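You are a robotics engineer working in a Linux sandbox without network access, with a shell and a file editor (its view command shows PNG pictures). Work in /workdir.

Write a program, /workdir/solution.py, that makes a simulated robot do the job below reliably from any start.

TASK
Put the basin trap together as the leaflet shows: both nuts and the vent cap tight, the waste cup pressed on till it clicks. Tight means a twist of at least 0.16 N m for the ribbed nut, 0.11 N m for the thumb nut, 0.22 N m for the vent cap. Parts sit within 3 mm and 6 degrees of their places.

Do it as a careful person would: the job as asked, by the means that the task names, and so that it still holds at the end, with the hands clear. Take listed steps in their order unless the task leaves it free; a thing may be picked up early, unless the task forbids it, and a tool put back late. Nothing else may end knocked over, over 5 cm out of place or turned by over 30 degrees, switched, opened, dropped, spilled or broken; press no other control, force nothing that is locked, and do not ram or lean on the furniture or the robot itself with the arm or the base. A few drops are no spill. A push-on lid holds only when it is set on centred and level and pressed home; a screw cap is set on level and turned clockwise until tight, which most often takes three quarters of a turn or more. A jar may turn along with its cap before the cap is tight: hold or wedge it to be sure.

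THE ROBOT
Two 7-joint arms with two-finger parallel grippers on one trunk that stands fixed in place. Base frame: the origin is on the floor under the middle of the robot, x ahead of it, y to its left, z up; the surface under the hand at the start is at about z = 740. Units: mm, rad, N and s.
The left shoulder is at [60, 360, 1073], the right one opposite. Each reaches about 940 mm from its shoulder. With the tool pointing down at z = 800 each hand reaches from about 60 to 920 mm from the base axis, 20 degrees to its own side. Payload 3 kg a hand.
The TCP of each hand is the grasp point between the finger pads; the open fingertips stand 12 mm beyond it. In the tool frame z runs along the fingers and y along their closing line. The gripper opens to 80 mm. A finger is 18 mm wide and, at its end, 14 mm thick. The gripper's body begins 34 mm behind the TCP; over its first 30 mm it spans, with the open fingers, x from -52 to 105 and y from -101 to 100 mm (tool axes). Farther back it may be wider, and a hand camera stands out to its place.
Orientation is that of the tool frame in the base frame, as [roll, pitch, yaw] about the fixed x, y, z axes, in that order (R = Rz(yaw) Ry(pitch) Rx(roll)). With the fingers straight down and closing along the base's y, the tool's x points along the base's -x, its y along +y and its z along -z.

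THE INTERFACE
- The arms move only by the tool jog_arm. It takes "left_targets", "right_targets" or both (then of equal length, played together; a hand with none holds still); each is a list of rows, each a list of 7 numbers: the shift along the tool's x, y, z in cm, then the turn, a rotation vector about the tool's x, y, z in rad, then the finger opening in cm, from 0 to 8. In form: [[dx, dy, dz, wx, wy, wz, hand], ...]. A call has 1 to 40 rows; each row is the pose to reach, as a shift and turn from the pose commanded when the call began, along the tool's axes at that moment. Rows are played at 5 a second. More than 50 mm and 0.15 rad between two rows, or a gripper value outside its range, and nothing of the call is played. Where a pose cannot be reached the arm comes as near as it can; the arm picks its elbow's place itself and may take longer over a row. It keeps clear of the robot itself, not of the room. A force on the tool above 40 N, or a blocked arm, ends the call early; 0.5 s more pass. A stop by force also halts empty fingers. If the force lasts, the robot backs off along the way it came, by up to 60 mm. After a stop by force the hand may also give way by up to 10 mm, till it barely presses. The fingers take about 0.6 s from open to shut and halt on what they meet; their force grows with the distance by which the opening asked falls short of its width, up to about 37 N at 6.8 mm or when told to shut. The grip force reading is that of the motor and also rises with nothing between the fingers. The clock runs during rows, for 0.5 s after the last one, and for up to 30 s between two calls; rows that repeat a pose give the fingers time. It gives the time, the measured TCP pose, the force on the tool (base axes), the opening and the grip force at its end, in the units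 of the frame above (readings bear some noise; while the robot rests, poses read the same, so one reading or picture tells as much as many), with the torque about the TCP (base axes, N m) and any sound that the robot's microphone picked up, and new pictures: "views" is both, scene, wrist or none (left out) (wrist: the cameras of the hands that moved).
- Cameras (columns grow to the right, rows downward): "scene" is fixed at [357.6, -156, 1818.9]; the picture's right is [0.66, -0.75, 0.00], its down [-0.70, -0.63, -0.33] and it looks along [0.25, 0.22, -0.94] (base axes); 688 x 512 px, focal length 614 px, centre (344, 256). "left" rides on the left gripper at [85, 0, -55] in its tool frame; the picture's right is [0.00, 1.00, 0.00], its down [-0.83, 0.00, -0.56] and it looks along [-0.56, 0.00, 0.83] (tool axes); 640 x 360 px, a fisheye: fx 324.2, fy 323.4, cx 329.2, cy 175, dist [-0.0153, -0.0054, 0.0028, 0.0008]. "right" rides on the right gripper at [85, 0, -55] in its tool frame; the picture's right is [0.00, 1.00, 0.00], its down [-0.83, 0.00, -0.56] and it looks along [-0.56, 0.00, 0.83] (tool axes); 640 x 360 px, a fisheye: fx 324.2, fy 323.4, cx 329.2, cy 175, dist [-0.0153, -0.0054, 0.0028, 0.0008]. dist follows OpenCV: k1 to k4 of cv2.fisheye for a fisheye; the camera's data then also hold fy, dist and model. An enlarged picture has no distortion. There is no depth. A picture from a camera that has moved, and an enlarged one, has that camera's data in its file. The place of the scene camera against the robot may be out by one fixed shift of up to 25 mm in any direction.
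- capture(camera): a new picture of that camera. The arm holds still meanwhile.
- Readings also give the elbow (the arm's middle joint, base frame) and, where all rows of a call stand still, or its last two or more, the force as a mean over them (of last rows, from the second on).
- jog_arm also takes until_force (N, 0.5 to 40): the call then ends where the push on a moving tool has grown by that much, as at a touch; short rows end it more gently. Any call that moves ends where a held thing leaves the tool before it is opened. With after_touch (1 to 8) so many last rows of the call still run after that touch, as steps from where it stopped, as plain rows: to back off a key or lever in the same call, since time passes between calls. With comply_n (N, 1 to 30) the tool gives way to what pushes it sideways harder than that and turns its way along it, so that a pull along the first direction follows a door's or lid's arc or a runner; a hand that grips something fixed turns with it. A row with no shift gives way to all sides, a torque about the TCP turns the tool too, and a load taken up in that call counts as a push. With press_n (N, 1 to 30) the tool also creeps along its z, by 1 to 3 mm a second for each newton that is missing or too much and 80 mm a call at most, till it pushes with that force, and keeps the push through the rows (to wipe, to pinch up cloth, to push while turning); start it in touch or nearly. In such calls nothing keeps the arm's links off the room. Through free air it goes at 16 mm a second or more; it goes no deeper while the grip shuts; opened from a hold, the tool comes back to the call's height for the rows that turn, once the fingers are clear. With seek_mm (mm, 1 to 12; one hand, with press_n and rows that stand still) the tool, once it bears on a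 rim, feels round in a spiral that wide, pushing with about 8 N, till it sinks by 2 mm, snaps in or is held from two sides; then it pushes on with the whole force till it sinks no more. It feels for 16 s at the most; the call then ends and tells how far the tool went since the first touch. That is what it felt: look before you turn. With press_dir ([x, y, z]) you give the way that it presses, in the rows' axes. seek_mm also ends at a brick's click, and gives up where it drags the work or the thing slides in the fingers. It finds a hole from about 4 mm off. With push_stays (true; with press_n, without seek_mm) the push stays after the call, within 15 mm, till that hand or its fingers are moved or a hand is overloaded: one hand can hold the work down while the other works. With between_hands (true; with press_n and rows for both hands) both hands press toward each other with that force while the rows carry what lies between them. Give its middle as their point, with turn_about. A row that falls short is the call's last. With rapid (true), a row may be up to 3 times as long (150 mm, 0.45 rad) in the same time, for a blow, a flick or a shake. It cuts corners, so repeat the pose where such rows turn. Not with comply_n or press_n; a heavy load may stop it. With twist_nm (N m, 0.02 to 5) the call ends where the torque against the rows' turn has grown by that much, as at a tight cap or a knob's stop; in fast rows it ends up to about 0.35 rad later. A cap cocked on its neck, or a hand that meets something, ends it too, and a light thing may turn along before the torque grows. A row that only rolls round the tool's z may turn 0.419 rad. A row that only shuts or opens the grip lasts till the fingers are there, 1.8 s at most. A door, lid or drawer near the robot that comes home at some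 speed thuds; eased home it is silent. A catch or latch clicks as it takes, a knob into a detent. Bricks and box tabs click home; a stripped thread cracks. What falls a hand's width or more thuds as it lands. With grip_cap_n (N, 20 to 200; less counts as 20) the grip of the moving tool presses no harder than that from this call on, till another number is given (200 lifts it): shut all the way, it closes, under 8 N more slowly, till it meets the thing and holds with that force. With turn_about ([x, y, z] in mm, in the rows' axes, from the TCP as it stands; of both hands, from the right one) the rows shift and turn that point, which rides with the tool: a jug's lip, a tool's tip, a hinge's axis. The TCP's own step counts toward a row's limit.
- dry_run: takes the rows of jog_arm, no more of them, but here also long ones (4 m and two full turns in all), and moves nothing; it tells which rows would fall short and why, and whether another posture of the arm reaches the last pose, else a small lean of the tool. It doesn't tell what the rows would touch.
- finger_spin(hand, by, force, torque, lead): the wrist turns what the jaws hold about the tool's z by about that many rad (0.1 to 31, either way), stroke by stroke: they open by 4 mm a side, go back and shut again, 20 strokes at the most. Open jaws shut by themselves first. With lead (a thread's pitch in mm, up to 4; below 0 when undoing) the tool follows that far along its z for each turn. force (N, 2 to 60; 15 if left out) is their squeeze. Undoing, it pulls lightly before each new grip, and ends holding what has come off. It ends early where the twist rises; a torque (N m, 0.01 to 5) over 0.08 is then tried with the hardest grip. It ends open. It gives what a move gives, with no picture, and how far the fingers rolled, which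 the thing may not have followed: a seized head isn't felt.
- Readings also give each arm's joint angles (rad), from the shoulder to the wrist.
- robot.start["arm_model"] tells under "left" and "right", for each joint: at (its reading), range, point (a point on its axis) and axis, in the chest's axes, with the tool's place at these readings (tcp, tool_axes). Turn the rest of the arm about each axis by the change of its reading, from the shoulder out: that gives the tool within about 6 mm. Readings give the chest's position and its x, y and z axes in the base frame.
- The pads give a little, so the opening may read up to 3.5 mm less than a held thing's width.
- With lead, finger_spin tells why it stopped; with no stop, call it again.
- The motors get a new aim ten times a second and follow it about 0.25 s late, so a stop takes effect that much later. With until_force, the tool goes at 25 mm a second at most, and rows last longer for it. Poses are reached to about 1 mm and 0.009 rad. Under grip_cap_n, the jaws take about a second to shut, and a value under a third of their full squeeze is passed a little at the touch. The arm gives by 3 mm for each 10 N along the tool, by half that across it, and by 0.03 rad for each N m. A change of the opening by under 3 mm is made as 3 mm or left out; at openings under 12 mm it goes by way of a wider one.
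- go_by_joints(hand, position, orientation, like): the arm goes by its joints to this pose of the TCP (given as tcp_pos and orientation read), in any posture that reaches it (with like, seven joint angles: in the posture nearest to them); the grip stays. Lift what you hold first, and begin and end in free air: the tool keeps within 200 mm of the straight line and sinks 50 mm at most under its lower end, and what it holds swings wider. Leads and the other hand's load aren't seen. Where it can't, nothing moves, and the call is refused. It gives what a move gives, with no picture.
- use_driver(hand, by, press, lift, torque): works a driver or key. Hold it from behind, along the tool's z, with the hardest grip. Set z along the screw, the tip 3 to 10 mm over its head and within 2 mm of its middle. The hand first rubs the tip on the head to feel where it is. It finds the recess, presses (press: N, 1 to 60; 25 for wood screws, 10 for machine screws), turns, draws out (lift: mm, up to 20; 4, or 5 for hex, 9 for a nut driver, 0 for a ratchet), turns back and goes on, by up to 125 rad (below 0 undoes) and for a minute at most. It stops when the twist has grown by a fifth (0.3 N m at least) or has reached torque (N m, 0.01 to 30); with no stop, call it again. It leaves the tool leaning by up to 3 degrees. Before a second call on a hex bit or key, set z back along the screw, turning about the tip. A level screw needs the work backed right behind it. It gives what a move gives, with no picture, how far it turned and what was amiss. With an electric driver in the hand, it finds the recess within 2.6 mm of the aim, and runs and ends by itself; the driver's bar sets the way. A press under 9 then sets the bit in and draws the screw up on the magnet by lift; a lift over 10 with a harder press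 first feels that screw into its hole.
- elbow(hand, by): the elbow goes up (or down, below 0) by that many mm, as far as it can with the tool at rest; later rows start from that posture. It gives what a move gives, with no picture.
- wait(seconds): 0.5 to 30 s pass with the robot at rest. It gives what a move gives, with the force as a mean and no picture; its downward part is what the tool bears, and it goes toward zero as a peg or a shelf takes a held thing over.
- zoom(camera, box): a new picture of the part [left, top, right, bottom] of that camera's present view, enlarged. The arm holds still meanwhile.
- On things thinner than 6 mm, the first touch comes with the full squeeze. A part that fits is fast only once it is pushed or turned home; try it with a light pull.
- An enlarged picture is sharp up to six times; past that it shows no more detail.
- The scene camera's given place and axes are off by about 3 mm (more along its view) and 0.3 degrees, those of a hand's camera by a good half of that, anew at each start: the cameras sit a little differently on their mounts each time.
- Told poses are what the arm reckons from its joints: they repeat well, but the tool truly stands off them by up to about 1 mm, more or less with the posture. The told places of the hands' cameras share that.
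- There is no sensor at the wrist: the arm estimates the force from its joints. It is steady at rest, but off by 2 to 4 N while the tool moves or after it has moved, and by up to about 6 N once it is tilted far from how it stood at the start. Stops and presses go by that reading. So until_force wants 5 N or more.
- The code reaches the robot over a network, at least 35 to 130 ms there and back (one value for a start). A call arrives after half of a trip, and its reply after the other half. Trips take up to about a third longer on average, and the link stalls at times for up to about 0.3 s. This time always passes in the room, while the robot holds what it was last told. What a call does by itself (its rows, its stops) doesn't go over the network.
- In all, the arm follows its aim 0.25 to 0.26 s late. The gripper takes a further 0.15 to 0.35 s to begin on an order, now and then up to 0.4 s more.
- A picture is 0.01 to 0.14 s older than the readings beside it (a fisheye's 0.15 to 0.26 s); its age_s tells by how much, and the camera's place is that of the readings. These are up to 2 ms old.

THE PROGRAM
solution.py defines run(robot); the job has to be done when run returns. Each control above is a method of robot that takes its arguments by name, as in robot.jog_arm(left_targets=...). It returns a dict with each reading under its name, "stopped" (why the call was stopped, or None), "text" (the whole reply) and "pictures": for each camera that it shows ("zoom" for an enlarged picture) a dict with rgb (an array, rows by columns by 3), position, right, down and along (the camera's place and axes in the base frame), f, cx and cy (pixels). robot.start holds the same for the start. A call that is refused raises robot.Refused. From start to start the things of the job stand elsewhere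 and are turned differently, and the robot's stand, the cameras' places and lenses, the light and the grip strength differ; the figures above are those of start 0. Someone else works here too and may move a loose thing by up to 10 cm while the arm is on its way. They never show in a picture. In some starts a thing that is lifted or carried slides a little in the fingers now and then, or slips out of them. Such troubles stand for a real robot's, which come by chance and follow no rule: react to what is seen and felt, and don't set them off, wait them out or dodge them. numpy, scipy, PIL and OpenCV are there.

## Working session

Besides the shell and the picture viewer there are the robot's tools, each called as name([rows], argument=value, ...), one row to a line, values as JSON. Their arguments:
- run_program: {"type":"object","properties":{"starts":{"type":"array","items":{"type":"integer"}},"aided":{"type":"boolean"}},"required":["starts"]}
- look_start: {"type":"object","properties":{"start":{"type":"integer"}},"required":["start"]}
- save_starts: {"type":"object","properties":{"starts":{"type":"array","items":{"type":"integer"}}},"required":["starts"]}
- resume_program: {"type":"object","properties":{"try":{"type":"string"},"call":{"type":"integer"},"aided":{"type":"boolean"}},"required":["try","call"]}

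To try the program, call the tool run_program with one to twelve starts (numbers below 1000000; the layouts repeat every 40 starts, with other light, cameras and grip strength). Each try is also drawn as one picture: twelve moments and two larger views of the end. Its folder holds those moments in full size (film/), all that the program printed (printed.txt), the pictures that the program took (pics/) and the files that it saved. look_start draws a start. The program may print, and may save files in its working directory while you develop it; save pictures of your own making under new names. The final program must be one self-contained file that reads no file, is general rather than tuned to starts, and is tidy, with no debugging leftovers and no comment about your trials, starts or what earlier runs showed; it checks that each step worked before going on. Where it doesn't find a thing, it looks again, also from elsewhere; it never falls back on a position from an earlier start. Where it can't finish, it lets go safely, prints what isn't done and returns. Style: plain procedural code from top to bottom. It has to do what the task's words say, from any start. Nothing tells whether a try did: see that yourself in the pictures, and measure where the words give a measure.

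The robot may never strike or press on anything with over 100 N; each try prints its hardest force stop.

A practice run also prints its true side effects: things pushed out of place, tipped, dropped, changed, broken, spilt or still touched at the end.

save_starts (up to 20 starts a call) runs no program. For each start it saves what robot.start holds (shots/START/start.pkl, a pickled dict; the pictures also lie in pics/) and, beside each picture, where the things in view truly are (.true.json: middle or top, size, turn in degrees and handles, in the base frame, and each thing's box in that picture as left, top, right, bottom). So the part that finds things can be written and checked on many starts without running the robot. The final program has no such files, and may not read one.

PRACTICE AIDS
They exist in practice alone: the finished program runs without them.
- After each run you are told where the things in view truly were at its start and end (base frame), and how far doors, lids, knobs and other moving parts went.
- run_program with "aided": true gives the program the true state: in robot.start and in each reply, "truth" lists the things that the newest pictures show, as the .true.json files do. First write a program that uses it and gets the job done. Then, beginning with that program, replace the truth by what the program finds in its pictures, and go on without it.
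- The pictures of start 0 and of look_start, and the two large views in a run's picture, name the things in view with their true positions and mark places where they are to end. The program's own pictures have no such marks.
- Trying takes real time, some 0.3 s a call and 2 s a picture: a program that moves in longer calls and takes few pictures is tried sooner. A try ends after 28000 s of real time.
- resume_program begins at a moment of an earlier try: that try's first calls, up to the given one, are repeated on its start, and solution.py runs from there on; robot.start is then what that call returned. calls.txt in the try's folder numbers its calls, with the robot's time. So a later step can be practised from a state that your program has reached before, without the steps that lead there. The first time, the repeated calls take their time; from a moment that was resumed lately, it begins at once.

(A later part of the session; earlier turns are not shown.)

run_program(starts=[762,763,764,765,766,767,768,769,770,771,778,793], aided=true)

```text
start 762: the program ran to its end; ended at 1163 s after 394 calls; force stops 0; side effects: none; picture: runs/093_start762/film.png
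truly, at the start (base frame, mm): inlet pipe middle [419.0, -5.0, 782.0], turned 52.0 degrees; blue washer middle [548.0, 205.0, 761.0], turned -99.0 degrees; red ring middle [586.0, 442.0, 759.0], turned -99.0 degrees; valve seat middle [636.0, -21.0, 752.0], turned 173.0 degrees; valve float middle [527.0, -193.0, 756.0], turned -159.0 degrees; black gasket middle [560.0, 282.0, 760.0], turned -99.0 degrees; strainer middle [574.0, 366.0, 762.0], turned -99.0 degrees; drain cover middle [471.0, -295.0, 751.0], turned 120.0 degrees; ribbed nut middle [440.0, 393.0, 753.0], turned 91.0 degrees; vent cap middle [483.0, -404.0, 761.0], turned 56.0 degrees; waste cup middle [433.0, 124.0, 774.0], turned 126.0 degrees; thumb nut middle [562.0, -423.0, 746.0], turned 103.0 degrees; ribbed board middle [567.0, 321.0, 748.0], turned -99.0 degrees; leaflet middle [787.0, 78.0, 873.0], turned -86.0 degrees
truly, at the end (base frame, mm): inlet pipe middle [540.0, 16.0, 877.0], turned 152.0 degrees; blue washer middle [540.0, 15.0, 869.0], turned -112.0 degrees; red ring middle [540.0, -75.0, 870.0], turned -149.0 degrees; valve seat middle [540.0, -75.0, 883.0], turned -84.0 degrees; black gasket middle [541.0, 16.0, 943.0], turned -125.0 degrees; strainer middle [541.0, 15.0, 951.0], turned -136.0 degrees; drain cover middle [541.0, 15.0, 969.0], turned 144.0 degrees; ribbed nut middle [540.0, 15.0, 864.0], turned 47.0 degrees; vent cap middle [540.0, -75.0, 894.0], turned 94.0 degrees; waste cup middle [540.0, 16.0, 934.0], turned 122.0 degrees; thumb nut middle [540.0, 16.0, 963.0], turned 144.0 degrees; ribbed board middle [567.0, 321.0, 748.0], turned -99.0 degrees
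Trouble: the black gasket is not where it should be.
Trouble: the thumb nut slipped out of the fingers.
The trap is put together.

start 763: the program ran to its end; ended at 1135 s after 367 calls; force stops 0; side effects: none; picture: runs/093_start763/film.png
truly, at the start (base frame, mm): inlet pipe middle [504.0, 311.0, 782.0], turned -123.0 degrees; blue washer middle [618.0, 93.0, 761.0], turned -92.0 degrees; red ring middle [626.0, 333.0, 759.0], turned -92.0 degrees; valve seat middle [478.0, -484.0, 752.0], turned 76.0 degrees; valve float middle [527.0, -445.0, 756.0], turned -44.0 degrees; black gasket middle [620.0, 171.0, 760.0], turned -92.0 degrees; strainer middle [623.0, 256.0, 762.0], turned -92.0 degrees; drain cover middle [568.0, -333.0, 751.0], turned 180.0 degrees; ribbed nut middle [464.0, 1.0, 753.0], turned -99.0 degrees; vent cap middle [408.0, -362.0, 761.0], turned -9.0 degrees; waste cup middle [402.0, 132.0, 774.0], turned 110.0 degrees; thumb nut middle [662.0, -104.0, 746.0], turned 111.0 degrees; ribbed board middle [622.0, 211.0, 748.0], turned -92.0 degrees
truly, at the end (base frame, mm): inlet pipe middle [590.0, -35.0, 877.0], turned -124.0 degrees; blue washer middle [590.0, -35.0, 869.0], turned -107.0 degrees; red ring middle [591.0, -125.0, 870.0], turned -133.0 degrees; valve seat middle [590.0, -125.0, 883.0], turned 116.0 degrees; valve float middle [591.0, -126.0, 891.0], turned -10.0 degrees; black gasket middle [589.0, -35.0, 943.0], turned -110.0 degrees; strainer middle [589.0, -35.0, 951.0], turned -119.0 degrees; drain cover middle [590.0, -35.0, 969.0], turned -152.0 degrees; ribbed nut middle [590.0, -35.0, 864.0], turned -111.0 degrees; vent cap middle [590.0, -125.0, 893.0], turned 0.0 degrees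; waste cup middle [590.0, -35.0, 934.0], turned 108.0 degrees; thumb nut middle [590.0, -35.0, 963.0], turned -10.0 degrees
Trouble: the thumb nut slipped out of the fingers.
The trap is put together.

start 764: the program ran to its end; ended at 1069 s after 326 calls; force stops 0; side effects: none; picture: runs/093_start764/film.png
truly, at the start (base frame, mm): inlet pipe middle [706.0, 130.0, 782.0], turned -123.0 degrees; blue washer middle [740.0, 212.0, 761.0], turned -70.0 degrees; red ring middle [659.0, 438.0, 759.0], turned -70.0 degrees; valve seat middle [611.0, -194.0, 752.0], turned 180.0 degrees; valve float middle [558.0, -59.0, 756.0], turned 3.0 degrees; black gasket middle [714.0, 286.0, 760.0], turned -70.0 degrees; strainer middle [685.0, 366.0, 762.0], turned -70.0 degrees; drain cover middle [748.0, -412.0, 751.0], turned 162.0 degrees; ribbed nut middle [491.0, -75.0, 753.0], turned 37.0 degrees; vent cap middle [684.0, -222.0, 761.0], turned 8.0 degrees; waste cup middle [503.0, 132.0, 774.0], turned -60.0 degrees; thumb nut middle [612.0, -482.0, 746.0], turned -58.0 degrees; ribbed board middle [700.0, 323.0, 748.0], turned -70.0 degrees
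truly, at the end (base frame, mm): inlet pipe middle [690.0, 15.0, 877.0], turned -106.0 degrees; blue washer middle [690.0, 15.0, 869.0], turned -88.0 degrees; red ring middle [689.0, -75.0, 870.0], turned -60.0 degrees; valve seat middle [690.0, -75.0, 883.0], turned 73.0 degrees; valve float middle [691.0, -75.0, 891.0], turned 30.0 degrees; black gasket middle [690.0, 16.0, 943.0], turned -94.0 degrees; strainer middle [690.0, 15.0, 951.0], turned -98.0 degrees; drain cover middle [690.0, 15.0, 969.0], turned -163.0 degrees; ribbed nut middle [690.0, 15.0, 864.0], turned 41.0 degrees; vent cap middle [690.0, -75.0, 894.0], turned 28.0 degrees; waste cup middle [690.0, 15.0, 934.0], turned -60.0 degrees
The trap is put together.

start 765: the program ran to its end; ended at 1118 s after 361 calls; force stops 0; side effects: none; picture: runs/093_start765/film.png
truly, at the start (base frame, mm): inlet pipe middle [428.0, 331.0, 782.0], turned -29.0 degrees; blue washer middle [646.0, 294.0, 761.0], turned -103.0 degrees; red ring middle [700.0, 528.0, 759.0], turned -103.0 degrees; valve seat middle [523.0, -215.0, 752.0], turned -81.0 degrees; valve float middle [699.0, 91.0, 756.0], turned -38.0 degrees; black gasket middle [664.0, 370.0, 760.0], turned -103.0 degrees; strainer middle [683.0, 453.0, 762.0], turned -103.0 degrees; drain cover middle [539.0, -64.0, 751.0], turned 60.0 degrees; ribbed nut middle [515.0, 282.0, 753.0], turned -27.0 degrees; vent cap middle [484.0, 126.0, 761.0], turned 84.0 degrees; waste cup middle [641.0, 650.0, 774.0], turned 142.0 degrees; thumb nut middle [617.0, -255.0, 746.0], turned -89.0 degrees; leaflet middle [853.0, -5.0, 873.0], turned -84.0 degrees; ribbed board middle [673.0, 409.0, 748.0], turned -103.0 degrees
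truly, at the end (base frame, mm): inlet pipe middle [590.0, 165.0, 877.0], turned -31.0 degrees; red ring middle [591.0, 75.0, 870.0], turned -148.0 degrees; black gasket middle [589.0, 165.0, 943.0], turned -122.0 degrees; strainer middle [589.0, 165.0, 951.0], turned -133.0 degrees; drain cover middle [590.0, 166.0, 969.0], turned 81.0 degrees; ribbed nut middle [590.0, 165.0, 864.0], turned -42.0 degrees; vent cap middle [590.0, 75.0, 894.0], turned 34.0 degrees; waste cup middle [590.0, 165.0, 934.0], turned 101.0 degrees; thumb nut middle [590.0, 165.0, 963.0], turned -75.0 degrees
Trouble: the waste cup is not where it should be.
Trouble: the black gasket is not where it should be.
The trap is put together.

start 766: the program ran to its end; ended at 1068 s after 342 calls; force stops 0; side effects: none; picture: runs/093_start766/film.png
truly, at the start (base frame, mm): inlet pipe middle [502.0, 172.0, 782.0], turned 30.0 degrees; blue washer middle [709.0, 171.0, 761.0], turned -99.0 degrees; red ring middle [748.0, 408.0, 759.0], turned -99.0 degrees; valve seat middle [793.0, -298.0, 752.0], turned 85.0 degrees; valve float middle [593.0, -209.0, 756.0], turned 88.0 degrees; black gasket middle [722.0, 248.0, 760.0], turned -99.0 degrees; strainer middle [735.0, 332.0, 762.0], turned -99.0 degrees; drain cover middle [779.0, -95.0, 751.0], turned -153.0 degrees; ribbed nut middle [574.0, 251.0, 753.0], turned 46.0 degrees; vent cap middle [609.0, -138.0, 761.0], turned 1.0 degrees; waste cup middle [593.0, 446.0, 774.0], turned -40.0 degrees; thumb nut middle [461.0, -71.0, 746.0], turned -75.0 degrees; ribbed board middle [728.0, 288.0, 748.0], turned -99.0 degrees
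truly, at the end (base frame, mm): inlet pipe middle [640.0, 65.0, 877.0], turned -68.0 degrees; blue washer middle [640.0, 65.0, 869.0], turned -111.0 degrees; red ring middle [641.0, -25.0, 870.0], turned -143.0 degrees; valve seat middle [641.0, -25.0, 883.0], turned 110.0 degrees; valve float middle [641.0, -24.0, 891.0], turned 103.0 degrees; black gasket middle [640.0, 66.0, 943.0], turned -117.0 degrees; strainer middle [640.0, 66.0, 951.0], turned -123.0 degrees; drain cover middle [641.0, 64.0, 969.0], turned -108.0 degrees; ribbed nut middle [640.0, 65.0, 864.0], turned 36.0 degrees; vent cap middle [640.0, -25.0, 893.0], turned -12.0 degrees; waste cup middle [640.0, 65.0, 934.0], turned -77.0 degrees; thumb nut middle [640.0, 65.0, 963.0], turned -77.0 degrees
The trap is put together.

start 767: the program ran to its end; ended at 1078 s after 343 calls; force stops 0; side effects: none; picture: runs/093_start767/film.png
truly, at the start (base frame, mm): inlet pipe middle [584.0, 250.0, 782.0], turned -10.0 degrees; blue washer middle [555.0, -51.0, 761.0], turned -102.0 degrees; red ring middle [604.0, 184.0, 759.0], turned -102.0 degrees; valve seat middle [530.0, -398.0, 752.0], turned 51.0 degrees; valve float middle [466.0, -539.0, 756.0], turned 21.0 degrees; black gasket middle [571.0, 25.0, 760.0], turned -102.0 degrees; strainer middle [588.0, 109.0, 762.0], turned -102.0 degrees; drain cover middle [408.0, -382.0, 751.0], turned 51.0 degrees; ribbed nut middle [431.0, 13.0, 753.0], turned -4.0 degrees; vent cap middle [643.0, -345.0, 761.0], turned -32.0 degrees; waste cup middle [383.0, 123.0, 774.0], turned 1.0 degrees; thumb nut middle [362.0, -231.0, 746.0], turned -85.0 degrees; ribbed board middle [579.0, 65.0, 748.0], turned -102.0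 degrees; leaflet middle [829.0, -328.0, 873.0], turned -99.0 degrees
truly, at the end (base frame, mm): inlet pipe middle [541.0, -185.0, 877.0], turned -51.0 degrees; blue washer middle [540.0, -185.0, 869.0], turned -110.0 degrees; red ring middle [541.0, -275.0, 870.0], turned -170.0 degrees; valve float middle [541.0, -276.0, 891.0], turned 55.0 degrees; black gasket middle [540.0, -185.0, 943.0], turned -115.0 degrees; strainer middle [541.0, -186.0, 951.0], turned -125.0 degrees; drain cover middle [540.0, -186.0, 969.0], turned 75.0 degrees; ribbed nut middle [540.0, -185.0, 864.0], turned -10.0 degrees; vent cap middle [540.0, -275.0, 893.0], turned 103.0 degrees; waste cup middle [541.0, -185.0, 934.0], turned -12.0 degrees; thumb nut middle [541.0, -185.0, 963.0], turned -111.0 degrees
The trap is put together.

start 768: the program ran to its end; ended at 1140 s after 375 calls; force stops 0; side effects: none; picture: runs/093_start768/film.png
truly, at the start (base frame, mm): inlet pipe middle [588.0, 406.0, 782.0], turned 39.0 degrees; blue washer middle [716.0, 156.0, 761.0], turned -108.0 degrees; red ring middle [791.0, 384.0, 759.0], turned -108.0 degrees; valve seat middle [826.0, -232.0, 752.0], turned -39.0 degrees; valve float middle [836.0, -118.0, 756.0], turned 28.0 degrees; black gasket middle [740.0, 230.0, 760.0], turned -108.0 degrees; strainer middle [767.0, 311.0, 762.0], turned -108.0 degrees; drain cover middle [667.0, -409.0, 751.0], turned 4.0 degrees; ribbed nut middle [620.0, 167.0, 753.0], turned 85.0 degrees; vent cap middle [646.0, -269.0, 761.0], turned -11.0 degrees; waste cup middle [851.0, 483.0, 774.0], turned 49.0 degrees; thumb nut middle [612.0, -175.0, 746.0], turned 123.0 degrees; ribbed board middle [753.0,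 268.0, 748.0], turned -108.0 degrees
truly, at the end (base frame, mm): inlet pipe middle [689.0, 16.0, 877.0], turned -71.0 degrees; blue washer middle [690.0, 15.0, 869.0], turned -121.0 degrees; red ring middle [690.0, -75.0, 870.0], turned -141.0 degrees; valve seat middle [690.0, -75.0, 883.0], turned -25.0 degrees; valve float middle [690.0, -76.0, 891.0], turned 69.0 degrees; black gasket middle [689.0, 16.0, 943.0], turned -126.0 degrees; strainer middle [689.0, 16.0, 951.0], turned -133.0 degrees; drain cover middle [690.0, 16.0, 969.0], turned 40.0 degrees; ribbed nut middle [690.0, 15.0, 864.0], turned 78.0 degrees; vent cap middle [690.0, -75.0, 893.0], turned -1.0 degrees; waste cup middle [689.0, 16.0, 934.0], turned -18.0 degrees; thumb nut middle [689.0, 16.0, 963.0], turned 120.0 degrees
Trouble: the black gasket is not where it should be.
The trap is put together.

start 769: the program ran to its end; ended at 1036 s after 334 calls; force stops 0; side effects: none; picture: runs/093_start769/film.png
truly, at the start (base frame, mm): inlet pipe middle [671.0, -2.0, 782.0], turned -32.0 degrees; blue washer middle [583.0, 202.0, 761.0], turned -78.0 degrees; red ring middle [534.0, 436.0, 759.0], turned -78.0 degrees; valve seat middle [532.0, -196.0, 752.0], turned -150.0 degrees; valve float middle [402.0, -266.0, 756.0], turned -1.0 degrees; black gasket middle [567.0, 278.0, 760.0], turned -78.0 degrees; strainer middle [550.0, 361.0, 762.0], turned -78.0 degrees; drain cover middle [366.0, -85.0, 751.0], turned 127.0 degrees; ribbed nut middle [770.0, 145.0, 753.0], turned 158.0 degrees; vent cap middle [447.0, -402.0, 761.0], turned -129.0 degrees; waste cup middle [400.0, 152.0, 774.0], turned 175.0 degrees; thumb nut middle [588.0, -215.0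, 746.0], turned -39.0 degrees; ribbed board middle [559.0, 317.0, 748.0], turned -78.0 degrees; leaflet middle [841.0, -123.0, 873.0], turned -88.0 degrees
truly, at the end (base frame, mm): inlet pipe middle [540.0, 15.0, 877.0], turned -50.0 degrees; blue washer middle [540.0, 15.0, 869.0], turned -90.0 degrees; red ring middle [541.0, -75.0, 870.0], turned -129.0 degrees; valve float middle [540.0, -75.0, 891.0], turned 15.0 degrees; black gasket middle [540.0, 15.0, 943.0], turned -106.0 degrees; strainer middle [540.0, 15.0, 952.0], turned -113.0 degrees; drain cover middle [539.0, 15.0, 969.0], turned 147.0 degrees; ribbed nut middle [540.0, 15.0, 864.0], turned 141.0 degrees; vent cap middle [540.0, -75.0, 893.0], turned -95.0 degrees; waste cup middle [540.0, 15.0, 934.0], turned 171.0 degrees; thumb nut middle [540.0, 15.0, 963.0], turned -44.0 degrees; ribbed board middle [559.0, 317.0, 748.0], turned -78.0 degrees
The trap is put together.

start 770: the program ran to its end; ended at 1115 s after 381 calls; force stops 0; side effects: none; picture: runs/093_start770/film.png
truly, at the start (base frame, mm): inlet pipe middle [359.0, -2.0, 782.0], turned 177.0 degrees; blue washer middle [719.0, 105.0, 761.0], turned -72.0 degrees; red ring middle [647.0, 334.0, 759.0], turned -72.0 degrees; valve seat middle [360.0, -114.0, 752.0], turned -13.0 degrees; valve float middle [483.0, -260.0, 756.0], turned -81.0 degrees; black gasket middle [696.0, 179.0, 760.0], turned -72.0 degrees; strainer middle [670.0, 260.0, 762.0], turned -72.0 degrees; drain cover middle [556.0, -443.0, 751.0], turned -78.0 degrees; ribbed nut middle [501.0, 115.0, 753.0], turned 141.0 degrees; vent cap middle [548.0, -230.0, 761.0], turned 136.0 degrees; waste cup middle [553.0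, 372.0, 774.0], turned -177.0 degrees; thumb nut middle [416.0, -85.0, 746.0], turned 78.0 degrees; leaflet middle [778.0, -165.0, 873.0], turned -94.0 degrees; ribbed board middle [684.0, 217.0, 748.0], turned -72.0 degrees
truly, at the end (base frame, mm): inlet pipe middle [490.0, -35.0, 877.0], turned 39.0 degrees; blue washer middle [490.0, -35.0, 869.0], turned -103.0 degrees; red ring middle [491.0, -126.0, 870.0], turned -120.0 degrees; valve seat middle [490.0, -124.0, 883.0], turned 23.0 degrees; black gasket middle [491.0, -35.0, 943.0], turned -107.0 degrees; strainer middle [490.0, -35.0, 951.0], turned -113.0 degrees; drain cover middle [491.0, -35.0, 969.0], turned -32.0 degrees; ribbed nut middle [490.0, -35.0, 864.0], turned 127.0 degrees; vent cap middle [490.0, -125.0, 893.0], turned 83.0 degrees; waste cup middle [490.0, -35.0, 934.0], turned 130.0 degrees; thumb nut middle [490.0, -35.0, 963.0], turned 138.0 degrees
Trouble: the vent cap slipped out of the fingers.
The trap is put together.

start 771: the program ran to its end; ended at 1031 s after 334 calls; force stops 1, the hardest at 40 N; side effects: none; picture: runs/093_start771/film.png
truly, at the start (base frame, mm): inlet pipe middle [477.0, 97.0, 782.0], turned 162.0 degrees; blue washer middle [642.0, 287.0, 761.0], turned -81.0 degrees; red ring middle [605.0, 525.0, 759.0], turned -81.0 degrees; valve seat middle [586.0, -154.0, 752.0], turned -58.0 degrees; valve float middle [475.0, -352.0, 756.0], turned -26.0 degrees; black gasket middle [630.0, 364.0, 760.0], turned -81.0 degrees; strainer middle [617.0, 448.0, 762.0], turned -81.0 degrees; drain cover middle [420.0, -106.0, 751.0], turned -7.0 degrees; ribbed nut middle [817.0, 461.0, 753.0], turned 84.0 degrees;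 vent cap middle [538.0, -76.0, 761.0], turned -173.0 degrees; waste cup middle [469.0, 467.0, 774.0], turned -5.0 degrees; thumb nut middle [526.0, -230.0, 746.0], turned 77.0 degrees; leaflet middle [837.0, -59.0, 873.0], turned -92.0 degrees
truly, at the end (base frame, mm): inlet pipe middle [590.0, 116.0, 877.0], turned -167.0 degrees; blue washer middle [590.0, 115.0, 869.0], turned -104.0 degrees; red ring middle [591.0, 25.0, 870.0], turned -133.0 degrees; black gasket middle [591.0, 115.0, 943.0], turned -108.0 degrees; strainer middle [589.0, 116.0, 952.0], turned -116.0 degrees; drain cover middle [590.0, 115.0, 969.0], turned 20.0 degrees; ribbed nut middle [590.0, 115.0, 864.0], turned 52.0 degrees; vent cap middle [590.0, 25.0, 893.0], turned -149.0 degrees; waste cup middle [590.0, 116.0, 934.0], turned -45.0 degrees; thumb nut middle [590.0, 116.0, 963.0], turned 119.0 degrees
Trouble: the right hand did not get through: out of reach.
The trap is put together.

start 778: the program ran to its end; ended at 1179 s after 356 calls; force stops 0; side effects: none; picture: runs/093_start778/film.png
truly, at the start (base frame, mm): inlet pipe middle [671.0, 218.0, 782.0], turned 87.0 degrees; blue washer middle [799.0, 239.0, 761.0], turned -97.0 degrees; red ring middle [830.0, 477.0, 759.0], turned -97.0 degrees; valve seat middle [781.0, -330.0, 752.0], turned -177.0 degrees; valve float middle [815.0, -139.0, 756.0], turned 96.0 degrees; black gasket middle [809.0, 316.0, 760.0], turned -97.0 degrees; strainer middle [820.0, 400.0, 762.0], turned -97.0 degrees; drain cover middle [676.0, -15.0, 751.0], turned -148.0 degrees; ribbed nut middle [554.0, -3.0, 753.0], turned 164.0 degrees; vent cap middle [697.0, -207.0, 761.0], turned -58.0 degrees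; waste cup middle [937.0, 240.0, 774.0], turned 176.0 degrees; thumb nut middle [621.0, 221.0, 746.0], turned 55.0 degrees
truly, at the end (base frame, mm): inlet pipe middle [790.0, 115.0, 877.0], turned -15.0 degrees; blue washer middle [790.0, 115.0, 869.0], turned -159.0 degrees; red ring middle [790.0, 26.0, 870.0], turned -140.0 degrees; valve seat middle [789.0, 25.0, 883.0], turned -139.0 degrees; black gasket middle [790.0, 115.0, 943.0], turned -112.0 degrees; strainer middle [790.0, 115.0, 952.0], turned -119.0 degrees; drain cover middle [790.0, 117.0, 969.0], turned 168.0 degrees; ribbed nut middle [790.0, 115.0, 864.0], turned -178.0 degrees; vent cap middle [790.0, 25.0, 893.0], turned -39.0 degrees; waste cup middle [790.0, 115.0, 934.0], turned 42.0 degrees; thumb nut middle [790.0, 115.0, 963.0], turned 57.0 degrees
The trap is put together.

start 793: the program ran to its end; ended at 1222 s after 432 calls; force stops 0; side effects: none; picture: runs/093_start793/film.png
truly, at the start (base frame, mm): inlet pipe middle [609.0, 272.0, 782.0], turned -108.0 degrees; blue washer middle [754.0, 306.0, 761.0], turned -91.0 degrees; red ring middle [758.0, 546.0, 759.0], turned -91.0 degrees; valve seat middle [597.0, 38.0, 752.0], turned 0.0 degrees; valve float middle [662.0, -50.0, 756.0], turned -165.0 degrees; black gasket middle [755.0, 384.0, 760.0], turned -91.0 degrees; strainer middle [756.0, 469.0, 762.0], turned -91.0 degrees; drain cover middle [727.0, -304.0, 751.0], turned 46.0 degrees; ribbed nut middle [561.0, 465.0, 753.0], turned 45.0 degrees; vent cap middle [534.0, -79.0, 761.0], turned 63.0 degrees; waste cup middle [554.0, 179.0, 774.0], turned 117.0 degrees; thumb nut middle [590.0, 89.0, 746.0], turned -155.0 degrees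; ribbed board middle [756.0, 424.0, 748.0], turned -91.0 degrees
truly, at the end (base frame, mm): inlet pipe middle [690.0, 165.0, 877.0], turned -133.0 degrees; blue washer middle [690.0, 165.0, 869.0], turned -111.0 degrees; red ring middle [690.0, 76.0, 870.0], turned -115.0 degrees; valve seat middle [690.0, 75.0, 883.0], turned -51.0 degrees; valve float middle [690.0, 75.0, 891.0], turned -153.0 degrees; black gasket middle [691.0, 164.0, 943.0], turned -112.0 degrees; strainer middle [691.0, 164.0, 951.0], turned -117.0 degrees; drain cover middle [690.0, 164.0, 969.0], turned 125.0 degrees; ribbed nut middle [690.0, 165.0, 864.0], turned 18.0 degrees; vent cap middle [690.0, 75.0, 893.0], turned -64.0 degrees; waste cup middle [690.0, 165.0, 934.0], turned 114.0 degrees; thumb nut middle [690.0, 165.0, 963.0], turned 139.0 degrees
Trouble: the red ring does not go on.
Trouble: the drain cover slipped out of the fingers.
The trap is put together.
```

```bash
cd /workdir; grep -n -B6 -A6 "did not get through" runs/093_start771/log.txt | head -40 | cut -c1-330; grep "passed its limit" runs/093_start771/log.txt | cut -c1-200
```

```text
31-[66 t174] let_go<put_down  r [ 510.1 -133.7  810.8] w 57.8 F [-1.1 -2.7 -0.5]  
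32-[66 t174]   -> True
33-[66 t174] == mount pipe
34-[68 t180] park<travel  r [ 431.5 -279.1  978.4] w 57.8 F [-2.   0.2 -1.7]  ['right hand out of reach, approached as far as the arm can: row 10 (row 10: joint 6, 7 at its end (1 is at the shoulder); short by 17.0 mm and 0.052 rad)']
35-[69 t181] regain_posture<park  r [ 431.5 -279.5  981. ] w 57.8 F [-2.  -0.3 -1.2]  ['right hand out of reach, approached as far as the arm can: row 1 (row 1: joint 6, 7 at its end (1 is at the shoulder); short by 12.0 mm and 0.0 rad)']
36-[70 t186] go_by_joints<go_home go_by_joints r [ 350.  -430.5 1182.5] w 57.8 F [ 0.6 -0.8 -3. ]  
37:[70 t186] !! TROUBLE in mount the right hand did not get through: out of reach
38-[70 t186] == mount pipe
39-[72 t191]   FIT 11 aim_at pipe [477.01  96.8  739.37] d(tool) [-1.7 -2.9  0.6] tilt [-0.1 -0.1] up 0 share 0.97 sup 95 col 0.92  true [477.0, 97.0, 782.0] tilt 0
40-[73 t193] take<mount  l [476.4  96.5 843.3] w 46.0 F [1.  2.6 1.6]  
41-[74 t195] take<mount  l [476.7  97.1 814.4] w 46.0 F [0.8 0.5 0.6] {'until_force': 8} 
42-[75 t197] take<mount  l [476.5  96.9 814.6] w 31.9 F [1.4 1.1 0.6]  
43-[76 t198] take<mount  l [477.1  97.6 839.3] w 31.9 F [-1.2  1.3  0.7]  
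[196 t500] take<mount  r [ 510.4 -132.2  774.8] w 45.4 F [-2.6 -1.8 -1.3]  ['stopped in row 4 (right hand): the force on the tool passed its limit at 40 N (the readings are from after the stop); the c
```

```bash
cd /workdir; awk '/== mount ring/{f=1} /== mount seat/{f=0} f' runs/093_start793/log.txt | grep -E "FIT|TOUCH|TROUBLE|==" | cut -c1-200 | head -50; for s in 762 765 768; do grep -B4 "TROUBLE in mount the black" runs/093_start$s/log.txt | grep FIT | cut -c1-200; done
```

```text
[146 t423] == mount ring
[149 t431]   FIT 27 aim_at ring [756.89 545.71 756.74] d(tool) [2.3 1.8 0.3] tilt [0.1 0.2] up 0 share 0.96 sup 77 col 0.97  true [758.0, 546.0, 759.0] tilt 0
[151 t434] take<mount  l [767.4 563.7 769.4] w 15.7 F [ 3.7 -1.5  0.2] {'until_force': 5} ['TOUCH']
[156 t445]   FIT 28 check_load ring [686.14  73.18 926.46] d(tool) [-0.4 -1.8 -2.8] tilt [0.2 0.1] up 6 share 0.97 sup 48 col 0.92  true [687.0, 74.0, 930.0] tilt 6
[157 t445]   FIT 29 set_on vent [689.13  74.59 885.66] d(tool) [-0.   0.2 -0.6] tilt [-0.4  5.9] up 0 share 0.87 sup 56  
[161 t451] set_on<mount  l [707.   82.8 899.4] w 5.6 F [ 0.1 -1.3  2. ] {'until_force': 6} ['TOUCH']
[163 t453]   FIT 30 check_load ring [689.25  74.27 924.72] d(tool) [-0.1  0.  -0.3] tilt [0.3 0.2] up 6 share 0.97 sup 49 col 0.91  true [690.0, 75.0, 928.0] tilt 6
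[164 t453]   FIT 31 set_on vent [688.97  74.67 885.8 ] d(tool) [ 0.1  0.1 -0.8] tilt [-0.2  5.7] up 0 share 0.86 sup 53  
[168 t460] set_on<mount  l [706.3  81.5 899.2] w 5.6 F [-0.8  0.2  0.7] {'until_force': 6} ['TOUCH']
[170 t462]   FIT 32 check_load ring [688.25  74.59 924.77] d(tool) [ 0.1 -0.2 -0.1] tilt [0.3 0.2] up 6 share 0.97 sup 48 col 0.85  true [689.0, 75.0, 928.0] tilt 6
[171 t462]   FIT 33 set_on vent [689.01  74.65 885.75] d(tool) [ 0.1  0.1 -0.7] tilt [-0.4  6.1] up 0 share 0.87 sup 53  
[175 t469] set_on<mount  l [706.   82.5 899.4] w 5.6 F [-0.9 -0.9  1.1] {'until_force': 6} ['TOUCH']
[177 t471]   FIT 34 check_load ring [689.66  75.95 924.75] d(tool) [-0.2  0.4  0.3] tilt [0.3 0.2] up 6 share 0.99 sup 49 col 0.85  true [690.0, 76.0, 928.0] tilt 6
[178 t471]   FIT 35 set_on vent [689.19  74.72 885.59] d(tool) [ 0.1  0.3 -0.6] tilt [-0.3  5.9] up 0 share 0.88 sup 53  
[182 t477] set_on<mount  l [707.   81.1 899.4] w 5.6 F [-0.7 -0.3  1.6] {'until_force': 6} ['TOUCH']
[184 t479]   FIT 36 check_load ring [688.62  73.77 925.29] d(tool) [ 0.2 -0.1  0.1] tilt [0.3 0.1] up 6 share 0.97 sup 47 col 0.87  true [689.0, 74.0, 928.0] tilt 6
[185 t479]   FIT 37 set_on vent [688.94  74.7  885.5 ] d(tool) [ 0.1  0.  -0.5] tilt [0.1 5.6] up 0 share 0.89 sup 58  
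[189 t486] set_on<mount  l [708.6  82.3 899.6] w 5.6 F [-0.8 -0.2  0.7] {'until_force': 6} ['TOUCH']
[191 t488]   FIT 38 check_load ring [689.82  74.6  924.75] d(tool) [-0.3 -0.3  0. ] tilt [0.4 0.1] up 6 share 0.97 sup 49 col 0.92  true [690.0, 75.0, 928.0] tilt 6
[192 t488]   FIT 39 set_on vent [689.08  74.51 885.63] d(tool) [-0.1  0.1 -0.6] tilt [-0.3  5.9] up 0 share 0.89 sup 57  
[196 t495] set_on<mount  l [705.9  81.1 899.2] w 5.6 F [ 0.4 -0.4  1.1] {'until_force': 6} ['TOUCH']
[197 t497] !! TROUBLE in mount the red ring does not go on
[199 t503] put_down<clear_away  l [580.9 307.7 753.1] w 5.6 F [ 1.1 -1.1  2.3] {'until_force': 6} ['TOUCH']
[201 t507] loosen<let_go  l [580.9 307.7 753.2] w 10.5 F [ 0.7 -1.2  2.2] {'until_force': 6} ['TOUCH']
[203 t510] == mount ring
[205 t513]   FIT 40 aim_at ring [569.27 290.34 739.71] d(tool) [1.1 0.1 0.3] tilt [0.  0.1] up 0 share 0.99 sup 81 col 0.97  true [570.0, 290.0, 742.0] tilt 0
[207 t517] take<mount  l [585.3 302.1 752.4] w 14.3 F [ 1.8 -1.7  0.2] {'until_force': 5} ['TOUCH']
[212 t526]   FIT 41 check_load ring [687.85  75.35 925.02] d(tool) [ 0.4 -0.3  0.3] tilt [0.1 0.4] up 6 share 0.98 sup 50 col 0.85  true [688.0, 76.0, 928.0] tilt 7
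[213 t526]   FIT 42 set_on vent [688.96  74.73 885.82] d(tool) [ 0.2  0.1 -0.8] tilt [0.  6.8] up 0 share 0.85 sup 51  
[222 t541] == in_place ring
[224 t543]   FIT 43 in_place ring [689.26  75.21 867.49] d(tool) [ 0.5  0.4 -0.5] tilt [ 0.1 -0.3] up 0 share 0.97 sup 51 col 0.88  true [690.0, 76.0, 870.0] tilt 0
[224 t543]   FIT 44 in_place ring [689.25  75.19 867.51] d(tool) [ 0.5  0.4 -0.5] tilt [ 0.2 -0.1] up 0 share 0.97 sup 51 col 0.88  true [690.0, 76.0, 870.0] tilt 0
[279 t748]   FIT 57 in_place gasket [543.43  11.15 937.59] d(tool) [-3.7  3.   1.7] tilt [0.2 0.3] up 0 share 0.60 sup -1 col 0.91  true [542.0, 15.0, 945.0] tilt 5
[279 t748]   FIT 58 in_place gasket [541.85  13.69 942.09] d(tool) [-0.9  1.8 -2.8] tilt [-1.4  4.9] up 5 share 0.95 sup 68 col 0.87  true [542.0, 15.0, 945.0] tilt 5
[264 t729]   FIT 66 in_place gasket [592.34 165.59 943.66] d(tool) [-0.7  2.  -4.4] tilt [ 0. -0.] up 0 share 0.61 sup -10 col 0.82  true [592.0, 165.0, 945.0] tilt 5
[264 t729]   FIT 67 in_place gasket [592.06 165.23 942.27] d(tool) [-0.9  1.6 -3. ] tilt [-1.5  4.4] up 5 share 0.91 sup 59 col 0.85  true [592.0, 165.0, 945.0] tilt 5
[277 t756]   FIT 57 in_place gasket [691.93  11.29 938.16] d(tool) [-2.8  1.8  1.1] tilt [ 0.1 -0. ] up 0 share 0.54 sup -12 col 0.93  true [692.0, 15.0, 945.0] tilt 5
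[277 t756]   FIT 58 in_place gasket [690.32  13.54 942.16] d(tool) [-0.1  0.9 -2.9] tilt [-1.6  4.6] up 5 share 0.95 sup 71 col 0.85  true [692.0, 15.0, 945.0] tilt 5
```

```bash
cd /workdir; ls; wc -l solution.py data/final_v13.py
```

```text
__pycache__
data
dev
pics
runs
shots
solution.py
src
start0
  2105 solution.py
  2021 data/final_v13.py
  4126 total
```

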